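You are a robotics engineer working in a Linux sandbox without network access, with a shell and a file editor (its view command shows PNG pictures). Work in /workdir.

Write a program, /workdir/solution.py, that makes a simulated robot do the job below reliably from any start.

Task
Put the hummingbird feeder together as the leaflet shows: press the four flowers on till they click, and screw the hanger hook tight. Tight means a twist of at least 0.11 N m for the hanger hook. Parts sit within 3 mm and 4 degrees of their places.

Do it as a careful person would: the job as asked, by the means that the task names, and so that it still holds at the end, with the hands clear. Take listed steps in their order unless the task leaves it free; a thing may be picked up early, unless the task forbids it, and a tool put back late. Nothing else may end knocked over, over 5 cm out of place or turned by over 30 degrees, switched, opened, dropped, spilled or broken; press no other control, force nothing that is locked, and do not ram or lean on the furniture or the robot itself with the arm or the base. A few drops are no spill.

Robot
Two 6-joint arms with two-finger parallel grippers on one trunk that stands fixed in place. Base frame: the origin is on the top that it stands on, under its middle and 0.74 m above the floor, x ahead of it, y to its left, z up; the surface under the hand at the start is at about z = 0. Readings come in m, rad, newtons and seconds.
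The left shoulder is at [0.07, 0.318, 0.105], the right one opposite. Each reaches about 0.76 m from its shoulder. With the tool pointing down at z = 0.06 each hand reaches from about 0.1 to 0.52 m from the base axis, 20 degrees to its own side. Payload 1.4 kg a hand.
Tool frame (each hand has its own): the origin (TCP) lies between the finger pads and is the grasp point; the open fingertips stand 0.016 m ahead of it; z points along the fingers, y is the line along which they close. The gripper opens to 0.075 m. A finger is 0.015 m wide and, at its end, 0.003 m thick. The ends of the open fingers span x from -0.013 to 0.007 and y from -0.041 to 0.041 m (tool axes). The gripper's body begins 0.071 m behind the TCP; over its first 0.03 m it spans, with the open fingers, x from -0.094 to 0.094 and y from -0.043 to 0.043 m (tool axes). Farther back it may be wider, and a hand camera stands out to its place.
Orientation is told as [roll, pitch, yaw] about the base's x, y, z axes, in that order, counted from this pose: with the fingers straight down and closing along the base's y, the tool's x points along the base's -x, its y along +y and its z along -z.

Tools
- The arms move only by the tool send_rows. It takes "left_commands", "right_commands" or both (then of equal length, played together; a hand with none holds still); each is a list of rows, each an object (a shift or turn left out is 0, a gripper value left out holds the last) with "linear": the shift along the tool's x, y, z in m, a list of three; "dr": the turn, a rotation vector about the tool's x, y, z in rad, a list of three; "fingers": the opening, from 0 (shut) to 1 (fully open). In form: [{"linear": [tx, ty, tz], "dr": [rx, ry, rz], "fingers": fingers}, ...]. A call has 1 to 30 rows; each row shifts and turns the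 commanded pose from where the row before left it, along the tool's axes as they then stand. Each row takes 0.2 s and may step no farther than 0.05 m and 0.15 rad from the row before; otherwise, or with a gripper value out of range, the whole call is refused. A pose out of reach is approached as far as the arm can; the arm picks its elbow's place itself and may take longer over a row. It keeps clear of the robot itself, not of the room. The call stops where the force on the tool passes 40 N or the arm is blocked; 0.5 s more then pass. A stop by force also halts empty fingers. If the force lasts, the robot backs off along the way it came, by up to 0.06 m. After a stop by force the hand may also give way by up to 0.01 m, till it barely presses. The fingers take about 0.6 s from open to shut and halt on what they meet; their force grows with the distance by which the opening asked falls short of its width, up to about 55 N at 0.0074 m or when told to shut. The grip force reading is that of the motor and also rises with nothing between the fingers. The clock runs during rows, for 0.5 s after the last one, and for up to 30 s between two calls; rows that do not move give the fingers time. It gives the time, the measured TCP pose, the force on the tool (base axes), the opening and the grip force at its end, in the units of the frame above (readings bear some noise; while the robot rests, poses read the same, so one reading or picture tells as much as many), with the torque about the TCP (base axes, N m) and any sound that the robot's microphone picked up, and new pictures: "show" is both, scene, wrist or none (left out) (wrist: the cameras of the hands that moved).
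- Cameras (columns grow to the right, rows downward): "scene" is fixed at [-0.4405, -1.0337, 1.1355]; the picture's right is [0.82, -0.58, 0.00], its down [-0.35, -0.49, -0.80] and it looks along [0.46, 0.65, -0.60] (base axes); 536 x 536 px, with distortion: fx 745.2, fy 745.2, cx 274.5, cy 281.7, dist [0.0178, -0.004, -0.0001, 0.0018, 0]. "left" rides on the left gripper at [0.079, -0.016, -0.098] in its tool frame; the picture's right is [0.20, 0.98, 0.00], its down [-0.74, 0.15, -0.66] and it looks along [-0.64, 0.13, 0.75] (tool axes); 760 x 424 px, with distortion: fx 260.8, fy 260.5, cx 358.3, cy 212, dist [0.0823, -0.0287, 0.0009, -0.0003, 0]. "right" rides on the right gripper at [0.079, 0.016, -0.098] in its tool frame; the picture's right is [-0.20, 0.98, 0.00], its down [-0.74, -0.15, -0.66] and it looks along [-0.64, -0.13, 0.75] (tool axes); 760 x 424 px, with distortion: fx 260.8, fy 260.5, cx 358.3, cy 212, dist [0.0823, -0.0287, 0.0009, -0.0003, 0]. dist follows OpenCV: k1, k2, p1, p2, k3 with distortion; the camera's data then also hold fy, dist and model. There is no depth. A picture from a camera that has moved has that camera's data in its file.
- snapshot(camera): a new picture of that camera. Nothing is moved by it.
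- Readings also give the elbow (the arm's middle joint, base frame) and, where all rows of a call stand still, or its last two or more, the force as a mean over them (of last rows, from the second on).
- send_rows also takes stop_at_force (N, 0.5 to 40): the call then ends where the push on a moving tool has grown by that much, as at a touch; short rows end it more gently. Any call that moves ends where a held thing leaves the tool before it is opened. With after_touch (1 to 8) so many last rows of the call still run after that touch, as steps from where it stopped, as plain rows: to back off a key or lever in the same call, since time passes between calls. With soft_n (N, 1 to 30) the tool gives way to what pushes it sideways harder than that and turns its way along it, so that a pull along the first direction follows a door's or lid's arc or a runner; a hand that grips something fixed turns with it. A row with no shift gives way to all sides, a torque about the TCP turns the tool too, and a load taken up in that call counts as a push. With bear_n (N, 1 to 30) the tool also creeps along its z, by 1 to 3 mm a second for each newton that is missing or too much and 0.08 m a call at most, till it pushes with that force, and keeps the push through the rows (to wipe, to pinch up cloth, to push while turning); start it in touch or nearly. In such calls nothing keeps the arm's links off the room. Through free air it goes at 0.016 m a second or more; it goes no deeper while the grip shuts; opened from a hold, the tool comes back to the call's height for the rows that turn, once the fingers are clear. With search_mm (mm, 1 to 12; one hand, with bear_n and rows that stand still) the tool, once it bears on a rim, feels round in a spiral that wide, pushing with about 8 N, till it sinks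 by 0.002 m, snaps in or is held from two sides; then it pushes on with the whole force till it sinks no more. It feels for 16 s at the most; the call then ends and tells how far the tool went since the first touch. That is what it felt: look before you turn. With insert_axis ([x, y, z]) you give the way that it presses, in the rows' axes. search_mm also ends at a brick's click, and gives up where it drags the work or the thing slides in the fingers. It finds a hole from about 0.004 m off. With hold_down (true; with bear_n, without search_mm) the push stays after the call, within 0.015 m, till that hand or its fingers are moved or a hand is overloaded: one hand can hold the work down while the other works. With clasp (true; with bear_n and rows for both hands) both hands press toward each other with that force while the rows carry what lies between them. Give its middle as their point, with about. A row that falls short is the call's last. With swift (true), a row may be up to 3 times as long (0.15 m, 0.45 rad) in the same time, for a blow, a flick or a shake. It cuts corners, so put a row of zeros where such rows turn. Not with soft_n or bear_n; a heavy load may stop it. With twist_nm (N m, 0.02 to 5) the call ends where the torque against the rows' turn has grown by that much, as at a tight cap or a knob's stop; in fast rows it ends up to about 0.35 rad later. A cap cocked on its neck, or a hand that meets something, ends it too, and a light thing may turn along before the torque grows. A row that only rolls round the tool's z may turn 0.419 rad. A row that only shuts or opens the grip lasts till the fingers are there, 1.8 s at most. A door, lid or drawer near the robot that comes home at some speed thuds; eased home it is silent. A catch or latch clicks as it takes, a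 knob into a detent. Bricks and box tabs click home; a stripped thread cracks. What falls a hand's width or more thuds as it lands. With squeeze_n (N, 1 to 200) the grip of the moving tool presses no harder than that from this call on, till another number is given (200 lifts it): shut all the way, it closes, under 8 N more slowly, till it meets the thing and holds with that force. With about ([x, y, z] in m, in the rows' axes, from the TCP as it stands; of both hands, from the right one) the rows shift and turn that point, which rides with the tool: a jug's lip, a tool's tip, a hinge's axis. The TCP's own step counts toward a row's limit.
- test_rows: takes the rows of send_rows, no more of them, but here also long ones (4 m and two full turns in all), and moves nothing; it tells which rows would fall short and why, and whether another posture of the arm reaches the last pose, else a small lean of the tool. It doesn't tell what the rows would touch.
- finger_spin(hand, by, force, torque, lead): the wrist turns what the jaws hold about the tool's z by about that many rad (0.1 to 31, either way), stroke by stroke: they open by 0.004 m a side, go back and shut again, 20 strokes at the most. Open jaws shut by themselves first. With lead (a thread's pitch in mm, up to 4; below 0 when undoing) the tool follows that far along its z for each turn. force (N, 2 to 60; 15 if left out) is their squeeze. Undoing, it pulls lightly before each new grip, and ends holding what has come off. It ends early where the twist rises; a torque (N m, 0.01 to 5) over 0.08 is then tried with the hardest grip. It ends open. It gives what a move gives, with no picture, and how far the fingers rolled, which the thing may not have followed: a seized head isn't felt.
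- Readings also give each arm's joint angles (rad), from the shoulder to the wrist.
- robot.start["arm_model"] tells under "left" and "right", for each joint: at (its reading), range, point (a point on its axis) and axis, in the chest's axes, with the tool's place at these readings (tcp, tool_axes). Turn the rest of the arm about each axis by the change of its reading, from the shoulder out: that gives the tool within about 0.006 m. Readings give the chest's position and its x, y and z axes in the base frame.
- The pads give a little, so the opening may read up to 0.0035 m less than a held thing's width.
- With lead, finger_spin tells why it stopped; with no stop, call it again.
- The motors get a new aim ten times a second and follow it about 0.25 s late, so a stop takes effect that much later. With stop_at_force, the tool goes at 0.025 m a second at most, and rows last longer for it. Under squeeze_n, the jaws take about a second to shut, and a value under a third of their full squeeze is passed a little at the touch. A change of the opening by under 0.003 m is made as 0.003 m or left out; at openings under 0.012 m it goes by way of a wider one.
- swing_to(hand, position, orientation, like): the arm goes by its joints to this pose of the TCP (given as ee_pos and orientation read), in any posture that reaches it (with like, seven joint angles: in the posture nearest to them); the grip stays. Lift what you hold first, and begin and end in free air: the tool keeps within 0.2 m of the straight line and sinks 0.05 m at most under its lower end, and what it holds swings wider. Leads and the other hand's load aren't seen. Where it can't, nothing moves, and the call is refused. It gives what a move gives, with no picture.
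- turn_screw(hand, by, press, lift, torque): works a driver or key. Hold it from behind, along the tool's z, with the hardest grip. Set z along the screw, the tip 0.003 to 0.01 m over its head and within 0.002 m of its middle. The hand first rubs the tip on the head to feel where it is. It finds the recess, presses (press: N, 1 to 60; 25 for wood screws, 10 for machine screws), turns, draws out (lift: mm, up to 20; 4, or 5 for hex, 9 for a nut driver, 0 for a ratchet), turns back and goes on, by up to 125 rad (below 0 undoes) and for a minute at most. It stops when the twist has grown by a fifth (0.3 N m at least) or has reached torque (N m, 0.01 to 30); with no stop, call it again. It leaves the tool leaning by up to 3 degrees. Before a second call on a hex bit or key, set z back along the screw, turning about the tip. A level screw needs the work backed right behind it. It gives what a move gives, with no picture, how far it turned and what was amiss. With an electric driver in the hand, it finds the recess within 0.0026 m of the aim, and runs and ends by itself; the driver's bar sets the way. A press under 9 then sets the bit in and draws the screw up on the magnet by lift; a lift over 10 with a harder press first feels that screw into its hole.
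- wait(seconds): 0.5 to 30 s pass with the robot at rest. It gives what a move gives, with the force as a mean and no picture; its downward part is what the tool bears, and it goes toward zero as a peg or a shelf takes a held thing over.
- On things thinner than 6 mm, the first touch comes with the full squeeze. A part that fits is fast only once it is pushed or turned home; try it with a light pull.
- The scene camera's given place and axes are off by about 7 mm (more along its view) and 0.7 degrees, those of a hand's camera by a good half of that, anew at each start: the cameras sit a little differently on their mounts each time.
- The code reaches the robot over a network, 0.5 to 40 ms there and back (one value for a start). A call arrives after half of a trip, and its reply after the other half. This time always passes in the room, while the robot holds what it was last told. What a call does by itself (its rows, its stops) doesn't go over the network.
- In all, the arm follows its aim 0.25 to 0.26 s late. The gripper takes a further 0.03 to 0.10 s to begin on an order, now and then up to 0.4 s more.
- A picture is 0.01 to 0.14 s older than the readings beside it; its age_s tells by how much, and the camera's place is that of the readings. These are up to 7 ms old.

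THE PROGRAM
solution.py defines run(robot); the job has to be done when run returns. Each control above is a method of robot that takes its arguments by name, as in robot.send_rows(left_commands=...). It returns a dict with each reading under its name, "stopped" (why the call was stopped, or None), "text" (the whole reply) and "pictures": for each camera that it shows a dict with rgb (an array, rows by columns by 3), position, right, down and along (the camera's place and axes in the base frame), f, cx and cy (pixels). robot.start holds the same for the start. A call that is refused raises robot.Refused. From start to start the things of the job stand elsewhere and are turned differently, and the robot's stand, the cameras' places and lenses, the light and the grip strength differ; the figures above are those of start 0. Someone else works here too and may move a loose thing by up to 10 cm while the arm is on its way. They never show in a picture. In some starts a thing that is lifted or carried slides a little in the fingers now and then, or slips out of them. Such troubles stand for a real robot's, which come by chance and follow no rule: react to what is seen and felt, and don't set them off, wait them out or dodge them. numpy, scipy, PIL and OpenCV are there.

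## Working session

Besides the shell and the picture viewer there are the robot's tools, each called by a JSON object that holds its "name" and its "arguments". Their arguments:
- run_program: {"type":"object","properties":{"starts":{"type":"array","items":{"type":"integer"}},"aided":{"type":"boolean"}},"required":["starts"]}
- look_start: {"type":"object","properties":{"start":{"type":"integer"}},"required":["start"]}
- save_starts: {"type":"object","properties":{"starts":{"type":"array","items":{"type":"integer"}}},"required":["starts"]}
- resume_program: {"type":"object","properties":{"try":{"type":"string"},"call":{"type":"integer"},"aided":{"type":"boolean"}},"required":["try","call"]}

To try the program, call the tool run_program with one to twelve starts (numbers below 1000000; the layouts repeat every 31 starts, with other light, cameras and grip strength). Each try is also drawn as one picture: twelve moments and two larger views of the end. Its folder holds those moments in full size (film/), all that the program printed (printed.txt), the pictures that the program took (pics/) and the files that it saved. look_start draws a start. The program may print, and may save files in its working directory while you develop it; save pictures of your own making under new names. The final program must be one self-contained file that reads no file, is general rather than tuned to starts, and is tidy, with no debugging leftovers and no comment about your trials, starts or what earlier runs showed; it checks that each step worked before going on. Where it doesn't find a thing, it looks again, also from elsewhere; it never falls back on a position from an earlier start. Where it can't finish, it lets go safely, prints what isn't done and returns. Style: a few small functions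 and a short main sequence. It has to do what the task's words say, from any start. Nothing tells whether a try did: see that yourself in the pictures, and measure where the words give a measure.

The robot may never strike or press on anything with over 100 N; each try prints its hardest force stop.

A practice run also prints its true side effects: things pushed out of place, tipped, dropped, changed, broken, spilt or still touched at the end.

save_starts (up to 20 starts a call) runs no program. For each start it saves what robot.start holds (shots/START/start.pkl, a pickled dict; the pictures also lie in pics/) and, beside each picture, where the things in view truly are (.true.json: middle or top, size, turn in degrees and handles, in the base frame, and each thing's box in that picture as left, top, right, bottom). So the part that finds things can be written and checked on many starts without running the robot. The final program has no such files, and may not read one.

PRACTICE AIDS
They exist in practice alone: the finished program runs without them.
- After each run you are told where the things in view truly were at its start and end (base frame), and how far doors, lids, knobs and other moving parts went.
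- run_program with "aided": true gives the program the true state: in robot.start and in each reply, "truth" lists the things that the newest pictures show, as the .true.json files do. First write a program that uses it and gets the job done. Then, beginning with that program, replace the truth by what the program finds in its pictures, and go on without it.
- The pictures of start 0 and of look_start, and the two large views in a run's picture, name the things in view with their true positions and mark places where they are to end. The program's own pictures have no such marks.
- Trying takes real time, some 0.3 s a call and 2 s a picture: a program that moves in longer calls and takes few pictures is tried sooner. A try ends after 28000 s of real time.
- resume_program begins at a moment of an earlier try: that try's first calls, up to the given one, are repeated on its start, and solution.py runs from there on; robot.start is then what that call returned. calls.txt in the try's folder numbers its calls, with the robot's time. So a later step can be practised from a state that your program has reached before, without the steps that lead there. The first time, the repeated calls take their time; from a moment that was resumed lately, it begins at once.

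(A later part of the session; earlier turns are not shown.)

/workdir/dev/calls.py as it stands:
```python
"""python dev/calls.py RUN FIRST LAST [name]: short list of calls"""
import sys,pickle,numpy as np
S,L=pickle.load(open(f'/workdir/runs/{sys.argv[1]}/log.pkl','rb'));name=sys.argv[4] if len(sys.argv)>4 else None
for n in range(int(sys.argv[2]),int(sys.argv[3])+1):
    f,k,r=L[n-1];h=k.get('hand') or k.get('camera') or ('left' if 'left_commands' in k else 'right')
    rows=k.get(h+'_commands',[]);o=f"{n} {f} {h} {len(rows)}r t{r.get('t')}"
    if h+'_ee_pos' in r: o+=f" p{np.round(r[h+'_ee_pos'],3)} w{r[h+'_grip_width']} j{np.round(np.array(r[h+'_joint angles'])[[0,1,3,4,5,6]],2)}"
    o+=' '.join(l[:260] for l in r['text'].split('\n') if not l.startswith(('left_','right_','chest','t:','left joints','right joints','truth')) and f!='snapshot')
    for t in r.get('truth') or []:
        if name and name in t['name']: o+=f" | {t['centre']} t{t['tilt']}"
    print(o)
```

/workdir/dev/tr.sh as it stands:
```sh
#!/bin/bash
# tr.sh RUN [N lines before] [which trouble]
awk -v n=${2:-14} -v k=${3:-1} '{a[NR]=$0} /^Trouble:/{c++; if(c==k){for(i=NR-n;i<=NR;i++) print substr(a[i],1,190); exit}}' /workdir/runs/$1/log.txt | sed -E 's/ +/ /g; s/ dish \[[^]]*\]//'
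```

```bash
cd /workdir && dev/tr.sh 029_start20 12 1; python dev/calls.py 029_start20 74 79 hook | cut -c1-420; echo; dev/tr.sh 029_start20 6 3; echo; dev/tr.sh 029_start26 32 1;  python dev/calls.py 029_start26 329 334 cover | cut -c1-420
```

```text
 hanger hook [1.12, 0.14]
found [('dish', 6.2), ('ring', 2.9), ('over', 5.3), ('ower', 5.2), ('ower', 4.3), ('ower', 4.0), ('ower', 3.2), ('moat', 1.5), ('hook', 1.1)]
; ring [-5. -0.]; cover [-7. 1.]; lower [-6. 0.]; lower [-5. 1.]; lower [-6. -1.]; lower [-7. 1.]; moat [-3. -4.]; hook [-4. -1.]; 
== checkpoint p0 call 66 t 102 cpu 18 real 249
 take hanger hook left cost 12.45 pitch 40 [-0.31 -0.03 2.35 0.55 0.91 -1.16]
 vantage [0. 0. 0.] -0.96
 routes [0.0, 0.0, 0.0, 0.0, 0.0, 0.0]
 spot hanger hook 0.8 0.8 [-4.3 -2. 7.2]
 [75 139s] down 27 e[0. 0.7 0.6] 0.3d f[1 1 4] w23.8 
 [76 140s] down 13 e[ 0.7 -0.6 0.4] 0.4d f[-1 1 4] w23.8 
 [77 142s] down 0 e[ 0.2 -0.2 0.4] 0.2d f[0 1 4] w23.8 
[]
Trouble: the left arm was stopped: stopped in row 1 (left hand): the force on the tool passed its limit at 40 N (the readings are from after the stop); the commanded pose is now the measured
74 send_rows left 3r t137.1 p[0.343 0.314 0.062] w0.0238 j[-0.3  -0.11  2.24  0.74  0.91 -1.17] | [0.355, 0.295, 0.014] t97
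75 send_rows left 5r t138.6 p[0.342 0.315 0.049] w0.0238 j[-0.31 -0.1   2.29  0.68  0.91 -1.17] | [0.355, 0.295, 0.014] t97
76 send_rows left 5r t140.1 p[0.343 0.312 0.035] w0.0238 j[-0.3  -0.08  2.33  0.61  0.9  -1.16] | [0.355, 0.295, 0.014] t97
77 send_rows left 5r t141.6 p[0.342 0.314 0.022] w0.0238 j[-0.3  -0.05  2.36  0.56  0.9  -1.16] | [0.355, 0.295, 0.014] t97
78 send_rows left 1r t142.5 p[0.35  0.311 0.028] w0.0028 j[-0.3  -0.05  2.36  0.53  0.87 -1.16]stops so far: 1, the hardest at 40 N stopped in row 1 (left hand): the force on the tool passed its limit at 40 N (the readings are from after the stop); the commanded pose is now the measured one | [0.357, 0.298, 0.015] t100
79 swing_to left 0r t143.2 p[0.35  0.31  0.028] w0.0028 j[-0.3  -0.05  2.35  0.53  0.87 -1.16]stops so far: 1, the hardest at 40 N | [0.358, 0.298, 0.015] t100

 [637 960s] down 0 e[0.4 0.1 0.1] 0.3d f[1 0 3] w50.0 stops so far: 1, the hardest at 40 N
 [638 961s] shut e[ 0.4 0. -0.3] 0.2d f[1 1 7] w28.3 | true z 0 tilt 1 stops so far: 1, the hardest at 40 N
 vantage [ 0.04 -0.12 0. ] -0.75
 routes [0.0, 0.0, 0.0, 0.0, 0.0, 0.0]
 held 0.93 [ 0.7 -0.4 -0.4 7.4 -0.7 31.4]
 spot feeder 0.76 0.76 [1.8 0.3 2.3]
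Trouble: the right arm cannot reach that far.

 [290 433s] down 14 e[-0.3 0.5 1.4] 0.4d f[-1 1 3] w50.0 
 [291 434s] down 0 e[ 0.3 -0.1 0.5] 0.3d f[-1 2 2] w50.0 
 [292 435s] shut e[ 0.2 -0.3 -0.8] 0.1d f[-3 0 4] w28.3 | true z 0 tilt 0
 routes [0.0, 0.0, 0.0, 0.0, 0.0, 0.0]
 held 0.99 [ 0.8 -0.4 -0.2 -0.5 -6.5 -0.8]
 [297 445s] down 38 e[ 0.2 -0. 1.2] 0.3d f[ 1 -1 2] w28.3 | true z 39 tilt 1
 [298 446s] down 25 e[-0.1 -0.4 0. ] 0.2d f[ 0 -2 2] w28.3 | true z 24 tilt 1
 [299 448s] down 11 e[0.2 1.2 1.6] 0.3d f[ 0 -1 3] w28.3 | true z 12 tilt 0
 [300 449s] down -3 e[-0.9 -1.4 3.6] 0.5d f[1 1 9] w28.3 | true z 0 tilt 1
 take feeder flower left cost 0.29 pitch 10 [ 1.2 0.16 2.05 0.76 1.56 -0.08]
 routes [0.0, 0.0, 0.0, 0.0, 0.0, 0.0]
 vantage [0. 0. 0.] -0.98
 routes [0.0, 0.0, 0.0, 0.0, 0.0, 0.0]
 spot feeder flower 0.89 0.89 [-0.9 -0.8 0.2]
 [313 471s] down 27 e[-0.9 -1.3 -0.4] 0.5d f[0 0 4] w50.0 
 [314 472s] down 13 e[-1.4 0.1 -0.3] 0.4d f[0 0 3] w50.0 
 [315 473s] down 0 e[-0.9 0.2 0.4] 0.3d f[-1 -1 4] w50.0 
 [316 474s] shut e[-0.5 0.5 0. ] 0.2d f[-1 1 6] w28.3 | true z 0 tilt 0
 vantage [ 0.04 -0.06 0. ] -0.75
 routes [0.0, 0.0, 0.001, 0.0, 0.0, 0.0]
 held 0.96 [ 0.9 -0.2 -0.5 -0.8 -27.4 -12.2]
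 spot feeder 0.78 0.78 [ 0.4 0.2 -0.3]
 held 0.94 [ -0.2 -0.2 0. 21.1 -34.3 37.2]
 spot feeder 0.77 0.77 [-1.2 0.5 0.3]
 [326 490s] down 13 e[ 0.5 0.9 -0.4] 0.3d f[-8 1 -2] w28.3 | true z 60 tilt 3 off [-1 0] t0
 [327 491s] down 4 e[-1.1 1.1 1.7] 0.3d f[ 0 -1 7] w28.3 | true z 53 tilt 3 off [-2 0] t0
 [328 492s] down -4 e[-0.9 0.4 9.5] 0.5d f[ 2 0 13] w28.3 | true z 53 tilt 3 off [-2 0] t0
 [329 494s] press 10 e[-0.7 -0.4 -0.4] 0.1d f[ 1 0 14] w28.3 | true z 53 tilt 3 off [-2 0] t0
 [330 495s] press 16 e[-0.6 0. -0.8] 0.1d f[ 1 -1 20] w28.3 | true z 53 tilt 3 off [-2 0] t0
 [331 497s] press 21 e[-1.3 1.1 -1.9] 0.4d f[ 0 0 24] w28.3 | true z 53 tilt 3 off [-2 0] t0
 [332 498s] press 26 e[-2.2 1.5 -5. ] 1.0d f[ 0 -1 28] w28.3 | true z 53 tilt 2 off [-2 0] t0
[]
Trouble: the left arm was stopped: stopped in row 1 (left hand): the force on the tool passed its limit at 40 N (the readings are from after the stop); the commanded pose is now the measured
329 send_rows left 5r t493.7 p[0.352 0.228 0.072] w0.0283 j[0.22 0.2  1.81 1.05 1.65 0.43] | [0.31, 0.215, 0.05] t0
330 send_rows left 5r t495.2 p[0.352 0.229 0.072] w0.0283 j[0.22 0.2  1.81 1.05 1.65 0.43] | [0.31, 0.215, 0.05] t0
331 send_rows left 5r t496.8 p[0.352 0.23  0.07 ] w0.0283 j[0.22 0.2  1.81 1.05 1.65 0.43] | [0.31, 0.215, 0.05] t0
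332 send_rows left 5r t498.3 p[0.35  0.23  0.067] w0.0283 j[0.22 0.21 1.82 1.04 1.65 0.44] | [0.31, 0.215, 0.049] t0
333 send_rows left 4r t499.0 p[0.354 0.229 0.065] w0.0283 j[0.22 0.21 1.82 1.02 1.65 0.43]heard: snap stops so far: 1, the hardest at 40 N stopped in row 1 (left hand): the force on the tool passed its limit at 40 N (the readings are from after the stop); the commanded pose is now the measured one | [0.309, 0.216, 0.05] t0
334 swing_to left 0r t499.7 p[0.354 0.229 0.065] w0.0283 j[0.22 0.21 1.82 1.02 1.65 0.43]stops so far: 1, the hardest at 40 N | [0.309, 0.216, 0.05] t0
```

```bash
cd /workdir && grep -v "routes\|down\|found\|^    [a-z]* [a-z]* \[" runs/029_start27/log.txt | sed -E 's/ +/ /g; s/ dish \[[^]]*\]//' | cut -c1-170 | head -50; echo; dev/tr.sh 029_start23 6 1;  dev/tr.sh 029_start23 12 2
```

```text
; ring [-8. 1.]; cover [-6. 4.]; lower [-8. 2.]; lower [-7. 2.]; lower [-7. 1.]; lower [-6. 3.]; moat [-9. 0.]; hook [-8. -1.]; 
== checkpoint p0 call 60 t 98 cpu 17 real 240
 take hanger hook left cost 2.06 pitch 0 [-0.22 0.05 2.2 0.88 1.54 -1.79]
 vantage [0. 0. 0.] -0.92
 spot hanger hook 0.87 0.87 [-2.7 2. 10.1]
 [72 132s] shut e[2.8 0.2 1.5] 0.7d f[-1 1 6] w6.0 | true z -11 tilt 103
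 take hanger hook left cost 2.11 pitch 10 [-0.34 0.09 2.14 0.97 1.38 -1.94]
 vantage [0. 0. 0.] -0.84
 spot hanger hook 0.0 0.12 [-1.7 3.8 -5. ]
 [86 152s] shut e[ 1.8 -0.7 0.1] 14.8d f[0 0 6] w3.4 | true z -6 tilt 96
 held 0.16 [ -0.9 -1.1 -0.2 -44.3 -2.7 -22.3]
 awkward 0.0
 take perch ring left cost 0.27 pitch 0 [ 0.1 -0.02 2.29 0.87 1.53 0.39]
 vantage [ 0. -0.06 0. ] -0.87
 spot perch ring 0.0 0 [-0. 0. 0.]
 spot perch ring 0.0 0 [-0. 0. -0.]
 spot perch ring 0.0 0 [0. 0. 0.]
Trouble: the perch ring is not where it was.
== checkpoint trouble call 114 t 190 cpu 26 real 395
; ring [-6. -1.]; cover [-5. 4.]; lower [-7. 2.]; lower [-7. 1.]; lower [-6. 1.]; lower [-7. 4.]; moat [-10. 0.]; hook [-6. 1.]; 
== checkpoint p0 call 243 t 405 cpu 70 real 736
 take hanger hook left cost 0.88 pitch 10 [1.29 0.66 1.34 0.94 1.52 0. ]
 vantage [0. 0. 0.] -0.96
 spot hanger hook 0.71 0.71 [ 0.7 -0.2 2.7]
 [258 453s] shut e[ 0.2 -1. 0.9] 0.3d f[ 0 -2 5] w5.5 | true z -8 tilt 90
 take hanger hook left cost 0.89 pitch 10 [ 1.29 0.6 1.43 0.91 1.52 -0. ]
 vantage [0. 0. 0.] -0.94
 spot hanger hook 0.51 0.61 [-6. -0.8 1. ]
 [272 472s] shut e[ 0.2 1. 13.5] 0.3d f[ 2 -2 10] w24.0 | true z -8 tilt 90
 take hanger hook left cost 0.75 pitch 10 [ 1.29 0.72 1.23 0.99 1.5 -0.11]
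 vantage [0.04 0. 0. ] -0.88
 spot hanger hook 0.64 0.69 [ 0.4 -1. -1. ]
 [286 489s] shut e[-0.5 1.1 2.3] 0.4d f[1 2 7] w5.5 | true z -8 tilt 90
 take hanger hook left cost 0.97 pitch 10 [ 1.29 0.72 1.23 0.99 1.5 -0.11]
 vantage [0.04 0. 0. ] -0.88
 spot hanger hook 0.56 0.56 [-13.5 0.7 4.3]
 spot hanger hook 0.05 0.25 [-9.1 -6.2 -5.3]
 [308 517s] shut e[-0.1 -1.3 4.6] 1.4d f[ 2 -2 8] w5.5 | true z -11 tilt 96
 take hanger hook left cost 0.59 pitch 10 [ 1.31 0.65 1.35 0.94 1.49 -0.17]
 vantage [0. 0. 0.] -0.94
 spot hanger hook 0.53 0.53 [-4. -1.3 4.3]
 spot hanger hook 0.5 0.5 [-4. -2.1 4. ]
 spot hanger hook 0.65 0.65 [-5.6 -0.3 5.1]
 [333 547s] shut e[3.2 0.1 0.4] 0.5d f[0 1 4] w4.6 | true z -12 tilt 96
 held 0.06 [ -0.5 -0. -0.1 -57.9 12.3 3.3]
["left hand out of reach, approached as far as the arm can: row 1 (row 1: the arm can't take that pose from this posture; short by 0.0 m and 0.07 rad)"]
Trouble: the left arm was stopped: out of reach.
== checkpoint trouble call 343 t 565 cpu 90 real 958
; ring [-6. 1.]; cover [-5. 4.]; lower [-7. 2.]; lower [-7. 2.]; lower [-7. 2.]; lower [-11. 4.]; moat [-10. 1.]; hook [-4. 2.]; 
== checkpoint p0 call 408 t 665 cpu 110 real 1085

 vantage [0.04 0. 0.04] -0.84
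 routes [0.0, 0.0, 0.14, 0.0, 0.0, 0.0]
 spot hanger hook 0.85 0.85 [ 1.2 6. -0.3]
 [301 445s] down 0 e[-6.3 -1.4 19.7] 0.4d f[-12 -5 -3] w23.9 
 [302 447s] down 12 e[6. 3.3 8.8] 1.6d f[-8 -4 0] w23.9 
 [302 447s] shut e[ 6. 3.3 21. ] 1.6d f[-8 -4 0] w23.9 | true z -11 tilt 97
Trouble: the left arm cannot reach that far.
 hook [ 27. -26.]; 
== checkpoint p7 call 375 t 556 cpu 52 real 881
 awkward 0.7
 take hanger hook left cost 3.51 pitch 33 [-0.42 1. 0.8 0.92 1.89 0.48]
 vantage [0.04 0. 0.04] -0.84
 routes [0.0, 0.0, 0.061, 0.0, 0.0, 0.0]
 spot hanger hook 0.83 0.83 [2.1 9. 0.5]
 [383 579s] down 11 e[-5.5 -1.6 14.1] 0.1d f[-12 -5 -3] w24.3 
 [384 580s] down 16 e[-2.8 -0.4 1.8] 0.3d f[-14 -6 -2] w24.3 
 [385 582s] down 6 e[-5.4 -0.7 0.8] 1.2d f[-8 -2 2] w24.3 
 [386 583s] down -3 e[6.6 4.5 9.8] 1.4d f[-5 -3 2] w24.3 
 [387 584s] shut e[6.5 4.3 6.4] 1.4d f[-4 -2 1] w0.0 | true z -11 tilt 97
Trouble: the left arm cannot reach that far.
```

```bash
cd /workdir && ls src dev && wc -l src/*.py && cat src/a_geo.py src/b_shape.py
```

```text
dev:
__pycache__
a.png
at.py
b.png
c0.png
c17.png
calls.py
cm.py
ctl.py
d1.py
driver_full.py
ed.py
f1.py
f2.py
f3.py
f4.py
fing.npy
fing.py
fo.py
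h1.py
k1.py
kin.py
l1.py
l2.py
lay.png
lay.py
lib.py
m1.png
mont.py
obs5.pkl
off.py
p1.py
p2.py
p3.py
p4.py
p5.py
pecks.py
pk.py
r1.py
rec.py
s1.py
s2.py
s3.py
s4.py
s5.py
se.py
shapes.py
sil.py
sv.py
t1.py
t2.py
t3.py
t4.py
t5.py
t6.py
tr.sh
u1.py
u2.py
u3.py
u4.py
u5.py
u6.py
v1.py
vis.py

src:
a_geo.py
b_shape.py
c_view.py
d_arm.py
e_scene.py
f_bench.py
g_task.py
h_screw.py
   71 src/a_geo.py
  113 src/b_shape.py
  156 src/c_view.py
  269 src/d_arm.py
  211 src/e_scene.py
  292 src/f_bench.py
  272 src/g_task.py
  125 src/h_screw.py
 1509 total
from copy import copy
from dataclasses import dataclass, replace
from functools import cached_property, lru_cache

import cv2
import numpy as np
from scipy.linalg import block_diag
from scipy.spatial.transform import Rotation

norm, inv, rad = np.linalg.norm, np.linalg.inv, np.radians
UP = np.array([0., 0., 1.])
DOWN = np.diag([-1., 1., -1.])


# ---------------------------------------------------------------- poses (4 x 4 matrices)

def rot(vector):
    return cv2.Rodrigues(np.array(vector, float))[0]


def rotvec(matrix):
    return Rotation.from_matrix(matrix).as_rotvec()


def pose(place=(0, 0, 0), axes=np.eye(3)):
    result = np.eye(4)
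    result[:3, :3], result[:3, 3] = axes, place
    return result


def moved(start, step):
    """The pose shifted by step[:3] and turned about its own origin by step[3:]."""
    return pose(start[:3, 3] + step[:3], rot(step[3:]) @ start[:3, :3])


def gap(start, end):
    """The step that takes one pose to the other."""
    return np.r_[end[:3, 3] - start[:3, 3], rotvec(end[:3, :3] @ start[:3, :3].T)]


def raised(start, height):
    return pose(height * UP) @ start


def spun(angle):
    return pose(axes=rot(angle * UP))


def apply(frame, points):
    """Points given in a frame, or in each of several frames, as seen from outside it."""
    return points @ frame[..., :3, :3].swapaxes(-1, -2) + (frame[:, None] if frame.ndim > 2 else frame)[..., :3, 3]


def from_bar(points, start, end):
    """How far points lie from the straight bar between two places."""
    way, bar = points - start, np.subtract(end, start)
    return norm(way - np.clip((way * bar).sum(-1) / (bar * bar).sum(-1), 0, 1)[..., None] * bar, axis=-1)


def heading(angle):
    return np.array([np.cos(angle), np.sin(angle), 0])


def bearing(vector):
    return np.arctan2(vector[1], vector[0])


def wrap(angle, period=2 * np.pi):
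    return (angle + period / 2) % period - period / 2


# ---------------------------------------------------------------- shapes (given in mm, as convex pieces)

def lathe(*profile, at=(0, 0), corners=32):
    turns = np.arange(corners) * 2 * np.pi / corners
    return np.concatenate([np.c_[at[0] + r * np.cos(turns), at[1] + r * np.sin(turns), np.full(corners, z)]
                           for r, z in profile]) / 1000


def band(inner, outer, low, high):
    cuts = lathe((inner, low), (outer, low), (inner, high), (outer, high), corners=64).reshape(4, -1, 3)
    return [np.r_[cuts[:, k - 1], cuts[:, k]] for k in range(64)]


def box(xs, ys, zs):
    return np.array([[x, y, z] for x in xs for y in ys for z in zs]) / 1000


def around(piece, count):
    return [piece @ rot(2 * np.pi * k / count * UP).T for k in range(count)]


def wire(radius, path):
    ball = lathe((.7 * radius, -.7 * radius), (radius, 0), (.7 * radius, .7 * radius), corners=8)
    return [np.r_[ball + a, ball + b] for a, b in zip(path, path[1:])]


def lifted(pieces, height):
    return [piece + height * UP for piece in pieces]


def jaws(opening):
    """Both fingers, from cuts along the tool's z: front edge, outer face, back edge, inner face."""
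    cuts = [np.array([[front, 0, z], [front, outer, z], [back, inner, z]]) / 1000 + [0, opening / 2, 0]
            for z, front, outer, back, inner in FINGER]
    return [np.r_[a, b] * [1, side, 1] for a, b in zip(cuts, cuts[1:]) for side in (1, -1)]


@lru_cache
def hand(opening):
    """Points all over the hand: fingers, palm, camera and wrist."""
    blocks = [box(np.linspace(-94, 7, 6), np.linspace(-75, 75, 7), (-71, -95)),
              box((50, 80, 105), (-38, 0, 38), (-85, -115)), box((-85, -44, 0), (-40, 0, 40), (-130, -180))]
    return np.concatenate(jaws(opening) + blocks)


@dataclass(eq=False)
class Shape:
    name: str
    layers: list            # (colour or None, pieces); each layer hides those after it
    holes: list = ()        # rims of dark holes
    turns: tuple = (0,)     # turns about its axis, in degrees, from which a fit is started
    radius: float = 0
    vague: float = .003     # the share by which its size may seem to differ
    least: int = 25         # the fewest points of its outline that tell it from other things
    sign: tuple = ()        # to search by: colour, its contrast, inner and outer radius, heights
    grip: tuple = ()        # height of the fingertips, width, and gap of the open fingers
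    seat: tuple = ()        # its height on the feeder, and the height at which it may first touch

    @property
    def pieces(self):
        return [piece for _, pieces in self.layers for piece in pieces]


FINGER = [(16, 6.4, 2.5, -5.4, .1), (12, 6.3, 3.5, -9, 0), (2, 6.3, 5.2, -18.1, .15), (-11, 6.5, 7.4, -29.8, .9),
          (-25, 6.6, 13, -42.5, 1.7), (-40, 6.6, 19.3, -56.1, 2.7), (-71, 6.6, 32, -84, 4.6)]
PALM = box((7, -90), (-80, 80), (-45, -90))
LEDGE, RIM, BRIM, FLAT, HUB, PEG, TIP, CROWN = .018, .04, .0353, .0109, .0285, .0182, .096, .117
BANDS = band(93, 98, 0, 10.5) + band(68.2, 72, 0, 10.3)
LID = [lathe((72, 0), (72, 8.7), (69.5, 10.9), corners=64), lathe((16, 10), (16, 27.5), (15, 28.5))]
LID += around(lathe((5, 10), (5, 18.2), at=(47.6, 0), corners=12), 4)
PORTS = around(lathe((1.75, 18.2), at=(47.6, 0), corners=12), 4)
ROD = [lathe((4.7, 2.3), (4.7, 88.7)), lathe((2.8, 85), (2.8, 95), (2, 96))]
LOOP = [(.0133 * np.cos(a), 0, .1018 + .0133 * np.sin(a)) for a in np.linspace(-.8, 3.73, 10)]

DISH = Shape('nectar dish', [('yellow', ROD),
                             ('pale', [lathe((62, 0), (67, 15), corners=64),
                                       lathe((72.5, 14.4), (72.5, 18), corners=64),
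                                       lathe((67.3, 18), (67.3, 40), corners=64)])],
             radius=.0725, sign=('yellow', .2, 0, .005, (.02, .045, .07)), grip=(.065, .0095, .04))
RING = Shape('perch ring', [('red', BANDS + around(box((70, 94), (-3, 3), (2.4, 8.3)), 8))], turns=range(0, 45, 9),
             radius=.098, sign=('red', .33, .068, .098, (.006,)), grip=(.002, .0045, .021), seat=(LEDGE, RIM))
COVER = Shape('feeder cover', [('red', LID)], [lathe((5.7, 28.5), corners=12)] + PORTS, turns=range(0, 90, 10),
              radius=.072, sign=('red', .33, 0, .072, (.008,)), grip=(.0135, .0325, .052), seat=(BRIM, TIP))
FLOWER = Shape('feeder flower', [('yellow', [lathe((8.85, 0), (8.85, 12))]
                                  + around(lathe((6.55, 14.8), (6.55, 15.8), at=(9.4, 0)), 5))],
               [lathe((1.7, 11.5), corners=12)], turns=range(0, 72, 18),
               radius=.015, vague=.008, sign=('yellow', .33, 0, .015, (.012,)), grip=(.004, .028, .05),
               seat=(BRIM + FLAT, BRIM + PEG))
MOAT = Shape('ant moat', [('green', [lathe((24.6, 0), (25.5, 23), corners=48), lathe((9.5, 20), (9.5, 25.5))])],
             [lathe((5.7, 25.5), corners=12)],
             radius=.0255, vague=.015, sign=('green', .33, 0, .026, (.013,)), grip=(.007, .05, .075), seat=(BRIM + HUB, TIP))
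HOOK = Shape('hanger hook', [('yellow', [lathe((7.8, 0), (7.8, 15)), lathe((8, 11.5), (12.4, 13), (12.4, 26), (2, 30.5))]
                              + wire(1.75, [(0, 0, .025), (0, 0, .0845)] + LOOP))], turns=range(0, 360, 30),
             radius=.07, least=90, sign=('yellow', .2, 0, .013, (.014,)), grip=(.003, .003, .024), seat=(TIP - .002, TIP))
STANDING = replace(HOOK, radius=.016, sign=('yellow', .2, 0, .012, (.012, .024)), grip=(.079, .003, .045))


def assembly(fitted):
    """The feeder's shape with these parts on the dish; fitted holds each one's shape and pose on it."""
    def placed(kind):
        return [apply(seat, piece) for shape, seat in fitted if shape is kind for piece in shape.pieces]

    covered = bool(placed(COVER))
    floor = max([0] + [piece[:, 2].max() for piece in placed(COVER) + placed(MOAT)])
    flowers = [seat[:2, 3] for shape, seat in fitted if shape is FLOWER]
    ports = [port for port in PORTS if covered and all(norm(port[0, :2] - at) > .02 for at in flowers)]
    rod = [np.maximum(piece, (-1, -1, floor)) for piece in ROD if piece[:, 2].max() > floor]
    layers = [(None, placed(STANDING)[2:]), ('yellow', placed(STANDING)[:2] or rod), ('green', placed(MOAT)),
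              ('yellow', placed(FLOWER)), ('red', placed(COVER) + lifted(BANDS, LEDGE) if covered else placed(RING))]
    return Shape('feeder', [layer for layer in layers if layer[1]], lifted(ports, BRIM), radius=RING.radius,
                 turns=range(0, 360, 10), sign=('red', .3, 0 if covered else .068, .098, (.028,)), grip=DISH.grip)
```

```bash
cd /workdir && cat src/c_view.py src/d_arm.py
```

```text
# ---------------------------------------------------------------- pictures

SWELL = .5      # pixels by which blur may move an outline


@dataclass
class Fit:
    frame: np.ndarray           # the pose in the camera's frame
    share: float                # how much of the outline lies on edges
    information: np.ndarray     # what the picture alone tells of the pose
    pull: np.ndarray            # how hard it pulls the pose away from the guess


def sample(image, pixels):
    """Values at pixel places given as rows x columns x 2; NaN outside the picture."""
    return cv2.remap(image, pixels.astype(np.float32), None, cv2.INTER_LINEAR,
                     borderMode=cv2.BORDER_CONSTANT, borderValue=(np.nan,) * 4)


def grown(mask, pixels):
    return cv2.dilate(mask, np.ones((2 * pixels + 1,) * 2, np.uint8))


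class Picture:
    """A hand camera's picture, to which shapes can be fitted."""

    def __init__(self, data):
        self.data, self.lens = data, data['dist']
        self.focus, self.centre = np.array([data['f'], data['fy']]), np.array([data['cx'], data['cy']])

    @property
    @lru_cache(2)
    def maps(self):
        """The smoothed picture, and how much each pixel has of each part's colour."""
        rgb = cv2.GaussianBlur(self.data['rgb'].astype(np.float32), (0, 0), .7)
        log = np.log(cv2.GaussianBlur(rgb, (0, 0), .7) + 12)
        red, blue = log[..., 0] - log[..., 1], log[..., 2] - log[..., 1]
        return dict(rgb=rgb, red=np.minimum(red + .8 * blue, .45), green=np.minimum(-2 * red, .2),
                    yellow=np.minimum(-blue, .8), pale=np.minimum(2 * (blue - red), 0), dark=-log[..., 0])

    def project(self, points):
        """Pixels of points given in the camera's frame."""
        flat = points[..., :2] / np.maximum(points[..., 2:], 1e-3)
        x, y = flat[..., 0], flat[..., 1]
        r2 = np.minimum(x * x + y * y, 3)
        k1, k2, p1, p2 = self.lens[:4]
        skew = np.stack([2 * p1 * x * y + p2 * (r2 + 2 * x * x), p1 * (r2 + 2 * y * y) + 2 * p2 * x * y], -1)
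        return (flat * (1 + k1 * r2 + k2 * r2 * r2)[..., None] + skew) * self.focus + self.centre

    def paint(self, pieces, frame):
        """The mask of convex pieces that stand at a pose in the camera's frame, and their edges."""
        mask, edges, first = np.zeros(self.data['rgb'].shape[:2], np.uint8), [np.zeros((0, 2), int)], 0
        points = apply(frame, np.concatenate(pieces))
        pixels = self.project(points).astype(np.float32)
        for piece in pieces:
            ahead = first + np.flatnonzero(points[first:first + len(piece), 2] > .01)
            first += len(piece)
            if len(ahead) > 2:
                hull = ahead[cv2.convexHull(pixels[ahead], returnPoints=False)[:, 0]]
                cv2.fillConvexPoly(mask, np.round(pixels[hull] * 16).astype(np.int32), 1, 8, 4)
                edges.append(np.array([hull, hull[np.arange(1 - len(hull), 1)]]).T)
        return mask.astype(np.float32), np.concatenate(edges), pixels

    def outline(self, pieces, frame, hidden):
        """Points along the visible outline of the pieces, their pixels and outward normals, and the mask."""
        mask, edges, pixels = self.paint(pieces, frame)
        along = pixels[edges[:, 1]] - pixels[edges[:, 0]]
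        length = np.clip(norm(along, axis=1), 1e-6, 500)
        ends = np.r_[0, np.cumsum(length)]
        at = np.arange(1, ends[-1], 2 + ends[-1] / 5000)
        k = np.searchsorted(ends, at) - 1
        share = ((at - ends[k]) / length[k])[:, None]
        corners = np.concatenate(pieces)
        points = corners[edges[k, 0]] * (1 - share) + corners[edges[k, 1]] * share
        pixels, normals = self.project(apply(frame, points)), along[k, ::-1] * [1, -1] / length[k, None]
        if not len(k):
            return points, pixels, normals, mask
        outside = sample(mask + hidden, pixels[:, None] + np.array([[1.7], [3]]) * normals[:, None])
        seen = (outside < .5).all(1) & (sample(hidden, pixels[:, None])[:, 0] < .5)
        self.dev = edges[k][seen], share[seen]  # DEV
        return points[seen], pixels[seen], normals[seen], mask

    def edges(self, colour, pixels, normals, reach):
        """How far along each normal the colour ends; NaN where it does not end within reach."""
        steps = np.arange(-reach - 1.5, reach + 1.6, .5)
        lines = pixels[:, None] + steps[:, None] * normals[:, None]
        beside = normals[:, None, ::-1] * [1, -1]
        level = sum(sample(self.maps[colour], lines + side * beside) for side in (-1, 0, 1)) / 3
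        fall = np.maximum(np.nan_to_num(level[:, :-4] - level[:, 4:]), 0)
        found = fall.max(1) > .06
        fall = np.sqrt(fall) * np.exp(-(steps[2:-2] / max(reach, 4)) ** 2 / 3)
        if reach <= 2:
            rgb = np.nan_to_num(sum(sample(self.maps['rgb'], lines + side * beside) for side in (-1, 0, 1)))
            level = (rgb * (rgb[:, :1] - rgb[:, -1:])).sum(2)
            fall = fall * (level[:, :-4] - level[:, 4:])
        k = fall[:, 1:-1].argmax(1) + 1
        before, peak, after = (fall[np.arange(len(k)), k + i] for i in (-1, 0, 1))
        fine = np.clip((before - after) / np.minimum(before - 2 * peak + after, -1e-9), -2, 2) / 4
        return np.where(found, steps[2:-2][k] + fine, np.nan)

    def spot(self, rim, reach):
        """The shift in pixels that brings a hole's rim onto a dark spot; NaN if there is none."""
        steps = np.linspace(-reach, reach, 21)
        shifts = np.stack(np.meshgrid(steps, steps), -1).reshape(-1, 1, 2)
        spokes = rim - rim.mean(0)
        margin = spokes * (.2 + 1 / norm(spokes, axis=1, keepdims=True))
        inner, outer = (sample(self.maps['dark'], rim + shifts + side * margin) for side in (-1, 1))
        score = np.nan_to_num((inner - outer).mean(1) + (inner.min(1) - outer.max(1)))
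        return shifts[score.argmax(), 0] if score.max() > .15 else np.full(2, np.nan)

    def match(self, shape, frame, hidden, reach):
        """How far the picture's features lie from a shape's, and how a step of its pose moves them.

        The slope's last two columns are for blur, which swells the outline, and for an error in size.
        """
        rows = [np.zeros((0, 9))]
        for hole in shape.holes:
            rim = self.project(apply(frame, hole))
            if (sample(hidden, rim[None]) < .5).all() and np.ptp(rim, axis=0).max() > 3:
                middle = [hole.mean(0)] * 2
                found = np.c_[middle, np.eye(2), self.spot(rim, reach), self.project(apply(frame, middle)), [0, 0]]
                rows.append(np.tile(found, (8, 1)))
        for colour, pieces in shape.layers:
            points, pixels, normals, mask = self.outline(pieces, frame, hidden)
            hidden = hidden + grown(mask, 2)
            if colour and len(points):
                off = self.edges(colour, pixels, normals, reach)
                rows.append(np.c_[points, normals, off, pixels, np.ones(len(off))])
        rows = np.concatenate(rows)
        self.dev_rows = rows  # DEV
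        arms = rows[:, :3] @ frame[:3, :3].T
        nudged = self.project((arms + frame[:3, 3])[:, None] + 1e-5 * np.eye(3))
        slope = ((nudged - rows[:, None, 6:8]) * rows[:, None, 3:5]).sum(2) / 1e-5
        return rows[:, 5], np.c_[slope, np.cross(arms, slope), rows[:, 8], (arms * slope).sum(1)]

    def fit(self, shape, guess, doubt, hidden, reaches, start=None):
        """Fit a shape's pose in the camera's frame; doubt is the covariance of the guess."""
        frame = guess if start is None else start
        prior = block_diag(inv(doubt), SWELL ** -2, shape.vague ** -2)
        for reach in reaches:
            off, slope = self.match(shape, frame, hidden, reach)
            total, found = len(off), np.isfinite(off)
            if found.sum() < 12:
                return Fit(guess, 0, np.zeros((6, 6)), np.zeros(6))
            off, slope, step, drift = off[found], slope[found], np.zeros(8), np.r_[gap(guess, frame), 0, 0]
            for scale in reach * np.array([1, .6, .4, .3, .25, .25]):
                weight = 1 / (1 + ((off - slope @ step) / scale) ** 2) / (scale ** 2 * (2 + total / 40))
                told = slope.T @ (weight[:, None] * slope)
                step = np.linalg.solve(told + prior, slope.T @ (weight * off) - prior @ drift)
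            frame = moved(frame, step[:6])
        self.dev_swell = step[6]  # DEV
        share = (np.abs(off - slope @ step) < 1).sum() / max(total, shape.least)
        told = told[:6, :6] - told[:6, 6:] @ inv((told + prior)[6:, 6:]) @ told[6:, :6]
        return Fit(frame, share, told, inv(doubt) @ gap(guess, frame))


# ---------------------------------------------------------------- the arms

JOINTS = [0, 1, 3, 4, 5, 6]                                     # the third listed joint is fixed
PLAY = np.array([[-.006, 0, -.023, -.024, -.019, -.015],        # how far friction holds a joint back, each way
                 [.006, 0, .016, .021, .019, .015]])
LOADED = np.outer([-.085, .07], [0, 1, 0, 0, 0, 0])             # and how much more for each metre of lever
STIFFNESS = np.array([80, 80, 80, 10, 10, 10])                  # N m for each rad
BACKLASH = np.array([.004, .0013, .001, .0022, .0022, .003])    # between a motor and its link
SAG = np.array([0, .035, .02, .035, .025, 0])                   # rad for each metre of lever
ERRORS = np.repeat([.035, .002, .006, .0015, .004], [6, 3, 3, 3, 3])   # spread: joints, base, flange
MOUNTS = dict(left=pose((.0787, -.0162, -.0974), rot((-.5995, -.488, 1.3035))),
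              right=pose((.0787, .0162, -.0974), rot((-.5149, -.6325, 1.6897))))
REST = np.array([-.3, -.6, 1.7, 1.35, 1.57, 0])
MAST = [((0, 0, 0), (0, 0, .025), .065), ((.05, 0, 0), (-.18, 0, .6), .03)]     # ends, and radius with a margin


class Trouble(Exception):
    """A step did not work out as it should have."""


class Slip(Trouble):
    """What was between the fingers has left them."""


class Arm:
    """One arm, steered by its joint angles, with a model of how its tool differs from the readings."""

    def __init__(self, robot, hand):
        self.robot, self.hand, self.side = robot, hand, 1 if hand == 'left' else -1
        model, chest = robot.start['arm_model'][hand], np.array(robot.start['chest position'])
        self.zero, self.limits, axes, points = (
            np.array(model[key])[JOINTS] for key in ('at', 'range', 'axis', 'point'))
        self.axes, self.points = axes / norm(axes, axis=1, keepdims=True), points + chest
        self.twists = np.zeros((6, 4, 4))
        self.twists[:, :3, :3] = np.cross(np.eye(3), self.axes[:, None])
        self.twists[:, :3, 3] = np.cross(self.points, self.axes)
        self.end = pose(model['tcp'] + chest, rot(rotvec(np.transpose(model['tool_axes']))))
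        self.base = self.points[0] * [1, 1, 0]
        self.errors, self.bias, self.mount, self.aim = np.zeros(len(ERRORS)), 0 * PLAY, MOUNTS[hand], None
        self.load, self.held = None, None       # the part in the fingers, and its pose in the tool's frame
        self.source = None                      # the tool's pose where that part was taken
        self.camera, self.barred = Picture(robot.start['pictures'][hand]), np.full((1, 6), 9.)
        self.read(robot.start)

    def links(self, joints):
        """The tool's pose as the motors tell it, and each joint's axis and place; for one posture or many."""
        angles = (joints - self.zero)[..., None, None]
        frames = np.eye(4) + np.sin(angles) * self.twists + (1 - np.cos(angles)) * (self.twists @ self.twists)
        for k in range(1, 6):
            frames[..., k, :, :] = frames[..., k - 1, :, :] @ frames[..., k, :, :]
        axes, points = ((frames[..., :3, :3] @ x[..., None])[..., 0] for x in (self.axes, self.points))
        return frames[..., 5, :, :] @ self.end, axes, points + frames[..., :3, 3]

    def chain(self, joints):
        """The tool's pose as the motors tell it, and its Jacobian."""
        tool, axes, points = self.links(joints)
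        return tool, np.concatenate([np.cross(axes, tool[..., None, :3, 3] - points), axes], -1).swapaxes(-1, -2)

    def wrist(self, joints):
        """Points all over the wrist and the forearm's end, at each of some postures."""
        points = self.links(joints)[2]
        points[:, 2] += .7 * (points[:, 3] - points[:, 2])
        return (points[:, 2:, None] + lathe((0, -42), (30, -30), (42, 0), corners=6)).reshape(len(joints), -1, 3)

    def cramp(self, joints, points):
        """By how much points of the tool come too near the mast and the arm itself, at each of some postures."""
        tools, _, places = self.links(joints)
        bars = [*MAST, (self.base + (0, -.08, .03), self.base + (0, .08, .03), .058), (places[:, 1:2], places[:, 2:3], .054)]
        return np.max([np.maximum(radius - from_bar(apply(tools, points), a, b).min(1), 0) for a, b, radius in bars], 0)

    def model(self, joints, lead=0, change=0):
        """The tool's true pose, with the aim ahead of the joints by lead, and its Jacobian."""
        slope, errors = self.chain(joints)[1], self.errors + change
        bent = joints + errors[:6] - SAG * slope[..., 2, :] - BACKLASH * np.clip(lead / .008, -1, 1)
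        return moved(np.eye(4), errors[6:12]) @ self.chain(bent)[0] @ moved(np.eye(4), errors[12:]), slope

    @staticmethod
    def invert(forward, goal, joints, count=6):
        """The joint angles for a pose, or for its place alone by the first three; NaN if there are none."""
        for _ in range(20):
            frame, slope = forward(joints)
            turn = np.cross(frame[..., :3, :3], goal[..., :3, :3], axis=-2).sum(-1) / 2
            miss = np.concatenate([goal[..., :3, 3] - frame[..., :3, 3], turn], -1)[..., :count, None]
            if abs(miss).max() < 2e-5:
                break
            slope = slope[..., :count, :] * (np.arange(6) < count)
            across = slope.swapaxes(-1, -2)
            step = np.linalg.solve(across @ slope + 1e-6 * np.eye(6), across @ miss)[..., 0]
            joints = joints + step / np.maximum(1, 2 * abs(step).max(-1, keepdims=True))
        error = abs(frame - goal)[..., 0 if count == 6 else 3:].max((-1, -2))
        return np.where(error[..., None] < 1e-3, joints, np.nan)

    def reach(self, goals):
        """The joint angles that bring the tool to these poses; NaN where it is out of reach."""
        way = goals[..., :3, 3] - self.base
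        guess = np.zeros(way.shape[:-1] + (6,)) + [0, .4, 1.4, 1.2, np.pi / 2, 0]
        guess[..., 0] = -self.side * np.arctan2(way[..., 1], way[..., 0])
        joints = self.invert(self.model, goals, guess)
        free = (self.margin(joints) > .04) & (norm(joints[..., None, :] - self.barred, axis=-1).min(-1) > .3)
        return np.where(free[..., None], joints, np.nan)

    def play(self, joints):
        return PLAY + self.bias + LOADED * max(abs(self.chain(joints)[1][2, 1]), .15)

    def margin(self, joints):
        return (np.ptp(self.limits, axis=1) / 2 - abs(joints - self.limits.mean(1))).min(-1)

    @property
    def tool(self):
        return self.model(self.joints, self.aim - self.joints)[0]

    def read(self, reply):
        self.reply, self.opening = reply, reply[self.hand + '_grip_width']
        axes = Rotation.from_euler('xyz', reply[self.hand + '_orientation']).as_matrix() @ DOWN
        joints = np.array(reply[self.hand + '_joint angles'])[JOINTS]
        finer = self.invert(self.chain, pose(reply[self.hand + '_ee_pos'], axes), joints)
        self.joints = finer if abs(finer - joints).max() < .02 else joints
        if self.aim is None:
            self.aim = self.joints

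    def relax(self):
        """Put the aim where the joints are, so that it is known again."""
        self.aim = self.joints
        self.read(self.robot.swing_to(hand=self.hand, position=self.reply[self.hand + '_ee_pos'],
                                      orientation=self.reply[self.hand + '_orientation']))

    def rows(self, postures):
        frames = self.chain(np.array(postures))[0]
        steps = [gap(np.eye(4), inv(a) @ b) for a, b in zip(frames, frames[1:])]
        return [dict(linear=step[:3].tolist(), dr=step[3:].tolist()) for step in steps]

    def allows(self, joints):
        """Whether the arm can take a posture without meeting the robot."""
        rows = self.rows(np.linspace(self.aim, joints, 8))
        if '7 (row' in self.robot.test_rows(**{self.hand + '_commands': rows})['text']:
            print('   barred', joints.round(2))  # DEV
            self.barred = np.r_[self.barred, [joints]]
            return False
        return True

    def call(self, rows):
        """Play rows; returns all that the robot told on the way."""
        told = ''
        for first in range(0, len(rows), 30):
            self.read(self.robot.send_rows(**{self.hand + '_commands': rows[first:first + 30]}))
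            told += self.reply['text']
            if self.reply['stopped'] or 'out of reach' in self.reply['text']:
                reason = self.reply['stopped'] or 'out of reach'
                print([line for line in self.reply['text'].split('\n') if 'out of' in line])  # DEV
                if "robot's body" in self.reply['text']:
                    self.barred = np.r_[self.barred, [self.aim]]
                self.relax()
                raise (Slip if 'left the tool' in reason else Trouble)(f'the {self.hand} arm was stopped: {reason}')
        return told

    def send(self, aims, opening=None, rest=1):
        """Lead the joints through these aims."""
        rows = []
        for aim in np.clip(aims, self.limits[:, 0] + .002, self.limits[:, 1] - .002):
            for count in range(2, 200):
                steps = self.rows(np.linspace(self.aim, aim, count))
                if all(norm(step['linear']) < .049 and norm(step['dr']) < .149 for step in steps):
                    break
            rows, self.aim = rows + steps, aim
        if opening is not None:
            rows[0]['fingers'] = min(1., opening / .075)
        return self.call(rows + [{}] * rest)

    def follow(self, path, pace=1., **options):
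        """Ease the joints along a path, with the aim so far ahead as friction holds them back."""
        path = np.array([self.joints, *path])
        if np.isnan(path).any():
            raise Trouble(f'the {self.hand} arm cannot reach that far')
        steps = np.diff(path, axis=0)
        motion = (self.chain(path[1:])[1] @ steps[..., None])[..., 0]
        effort = np.max([norm(motion[:, :3], axis=1) / .04, norm(motion[:, 3:], axis=1) / .13,
                         abs(steps).max(1) / .13], 0)
        marks = np.r_[0, np.cumsum(effort + 1e-6)]
        shares = (1 - np.cos(np.linspace(0, np.pi, int(1.5 * marks[-1] / pace) + 3))) / 2
        path = np.transpose([np.interp(shares * marks[-1], marks, angles) for angles in path.T])
        lead, aims = self.aim - self.joints, []
        for last, joints in zip(path, path[1:]):
            lead = np.clip(lead + 12 * (joints - last), *self.play(joints))
            aims.append(joints + lead)
        self.send(aims, **options)
        sliding = (lead == self.play(joints)) & ((self.joints - path[0]) * [[-1], [1]] > .005)
        self.bias = np.clip(self.bias + .4 * sliding * np.clip(joints - self.joints, -.01, .01), -.015, .015)

    def line(self, goal):
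        """The joints' path for a straight way of the tool to a pose; it leans where the wrist is at its end."""
        def forward(joints):
            return self.model(joints, lead)

        start, path, lead = self.tool, [self.joints], self.aim - self.joints
        way = gap(start, goal)
        count = int(max(norm(way[:3]) / .02, norm(way[3:]) / .1)) + 1
        for share in np.arange(1, count + 1) / count:
            frame = moved(start, share * way)
            joints = self.invert(forward, frame, path[-1])
            if self.margin(joints) < .02:
                joints = self.invert(forward, frame, np.clip(joints, *(self.limits + [.02, -.02]).T), 3)
            path.append(joints)
            if np.isnan(joints).any():
                break
            lead = np.clip(lead + 12 * (joints - path[-2]), *self.play(joints))
        return path[1:]

    def move(self, goal, pace=.6, **options):
        self.follow(self.line(goal), pace, **options)

    def route(self, joints, height, near):
        """A path to a posture that keeps the tool this high, and this near the arm's base if it is long."""
        def climb(posture):
            way = self.model(posture)[0][:3, 3] - self.base
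            radius, top = np.hypot(*way[:2]), max(way[2], height)
            return [np.r_[radius, bearing(way), way[2], posture],
                    np.r_[radius - .3 * (top - way[2]) * (radius > .4), bearing(way), top, posture],
                    np.r_[min(max(radius, .2), near), bearing(way), top, posture]]

        corners = climb(self.joints) + climb(joints)[::-1]
        if abs(corners[0][1] - corners[-1][1]) < .45 and near > .3:
            del corners[2:4]
        stops = np.concatenate([np.linspace(a, b, 9)[1:] for a, b in zip(corners, corners[1:])])
        goals = np.array([pose(self.base + r * heading(angle) + z * UP) for r, angle, z in stops[:, :3]])
        path = stops[:, 3:]
        for _ in range(4):
            wrist = np.clip(stops[:, 4:7].sum(1) - path[:, 1:3].sum(1), -1.45, 1.45)
            path = self.invert(self.model, goals, np.c_[path[:, :3], wrist, path[:, 4:]], 3)
        return np.array([*path[self.margin(path) > .02], joints])

    def travel(self, joints, height, **options):
        """Go to a posture by the first route that keeps the hand and its load clear of the robot."""
        points = np.concatenate([hand(.075), *self.cargo()])
        paths = [self.route(joints, height + more, near) for more in (0, .08) for near in (.34, .22, .15)]
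        print('   routes', [round(self.cramp(path, points).sum(), 3) for path in paths])  # DEV
        self.follow(min(paths, key=lambda path: round(self.cramp(path, points).sum(), 2)), **options)

    def strain(self, joints, force, point=(0, 0, 0)):
        """The aim with which a point of the tool presses straight down by this force at a posture."""
        tool, slope = self.chain(joints)
        bend = -force * (slope[2] + np.cross(slope[3:].T, tool[:3, :3] @ point)[:, 2]) / STIFFNESS
        return joints + bend + .7 * np.clip(bend, *self.play(joints))

    def grip(self, opening):
        self.call([dict(fingers=min(1., opening / .075))])

    def cargo(self):
        """The pieces of the load, in the tool's frame."""
        return [apply(self.held, piece) for piece in self.load.shape.pieces] if self.load else []

    def screen(self, pieces=()):
        """The mask of what the hand and these pieces in it hide from its camera."""
        return grown(self.camera.paint([*jaws(self.opening), PALM, *pieces], inv(self.mount))[0], 3)

    def twist(self):
        """The torque of the wrist's motor, clockwise as seen from above."""
        wrench = np.r_[self.reply[self.hand + '_contact_force'], self.reply[self.hand + '_moment']]
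        return self.side * wrench @ self.chain(self.joints)[1][:, 5]

    def picture(self):
        """A picture from the hand's camera, taken once the arm stands still."""
        for _ in range(4):
            before = self.joints
            self.read(self.robot.wait(seconds=.5))
            if abs(self.joints - before).max() < .0015:
                break
        return self.robot.snapshot(camera=self.hand)['pictures'][self.hand]
```

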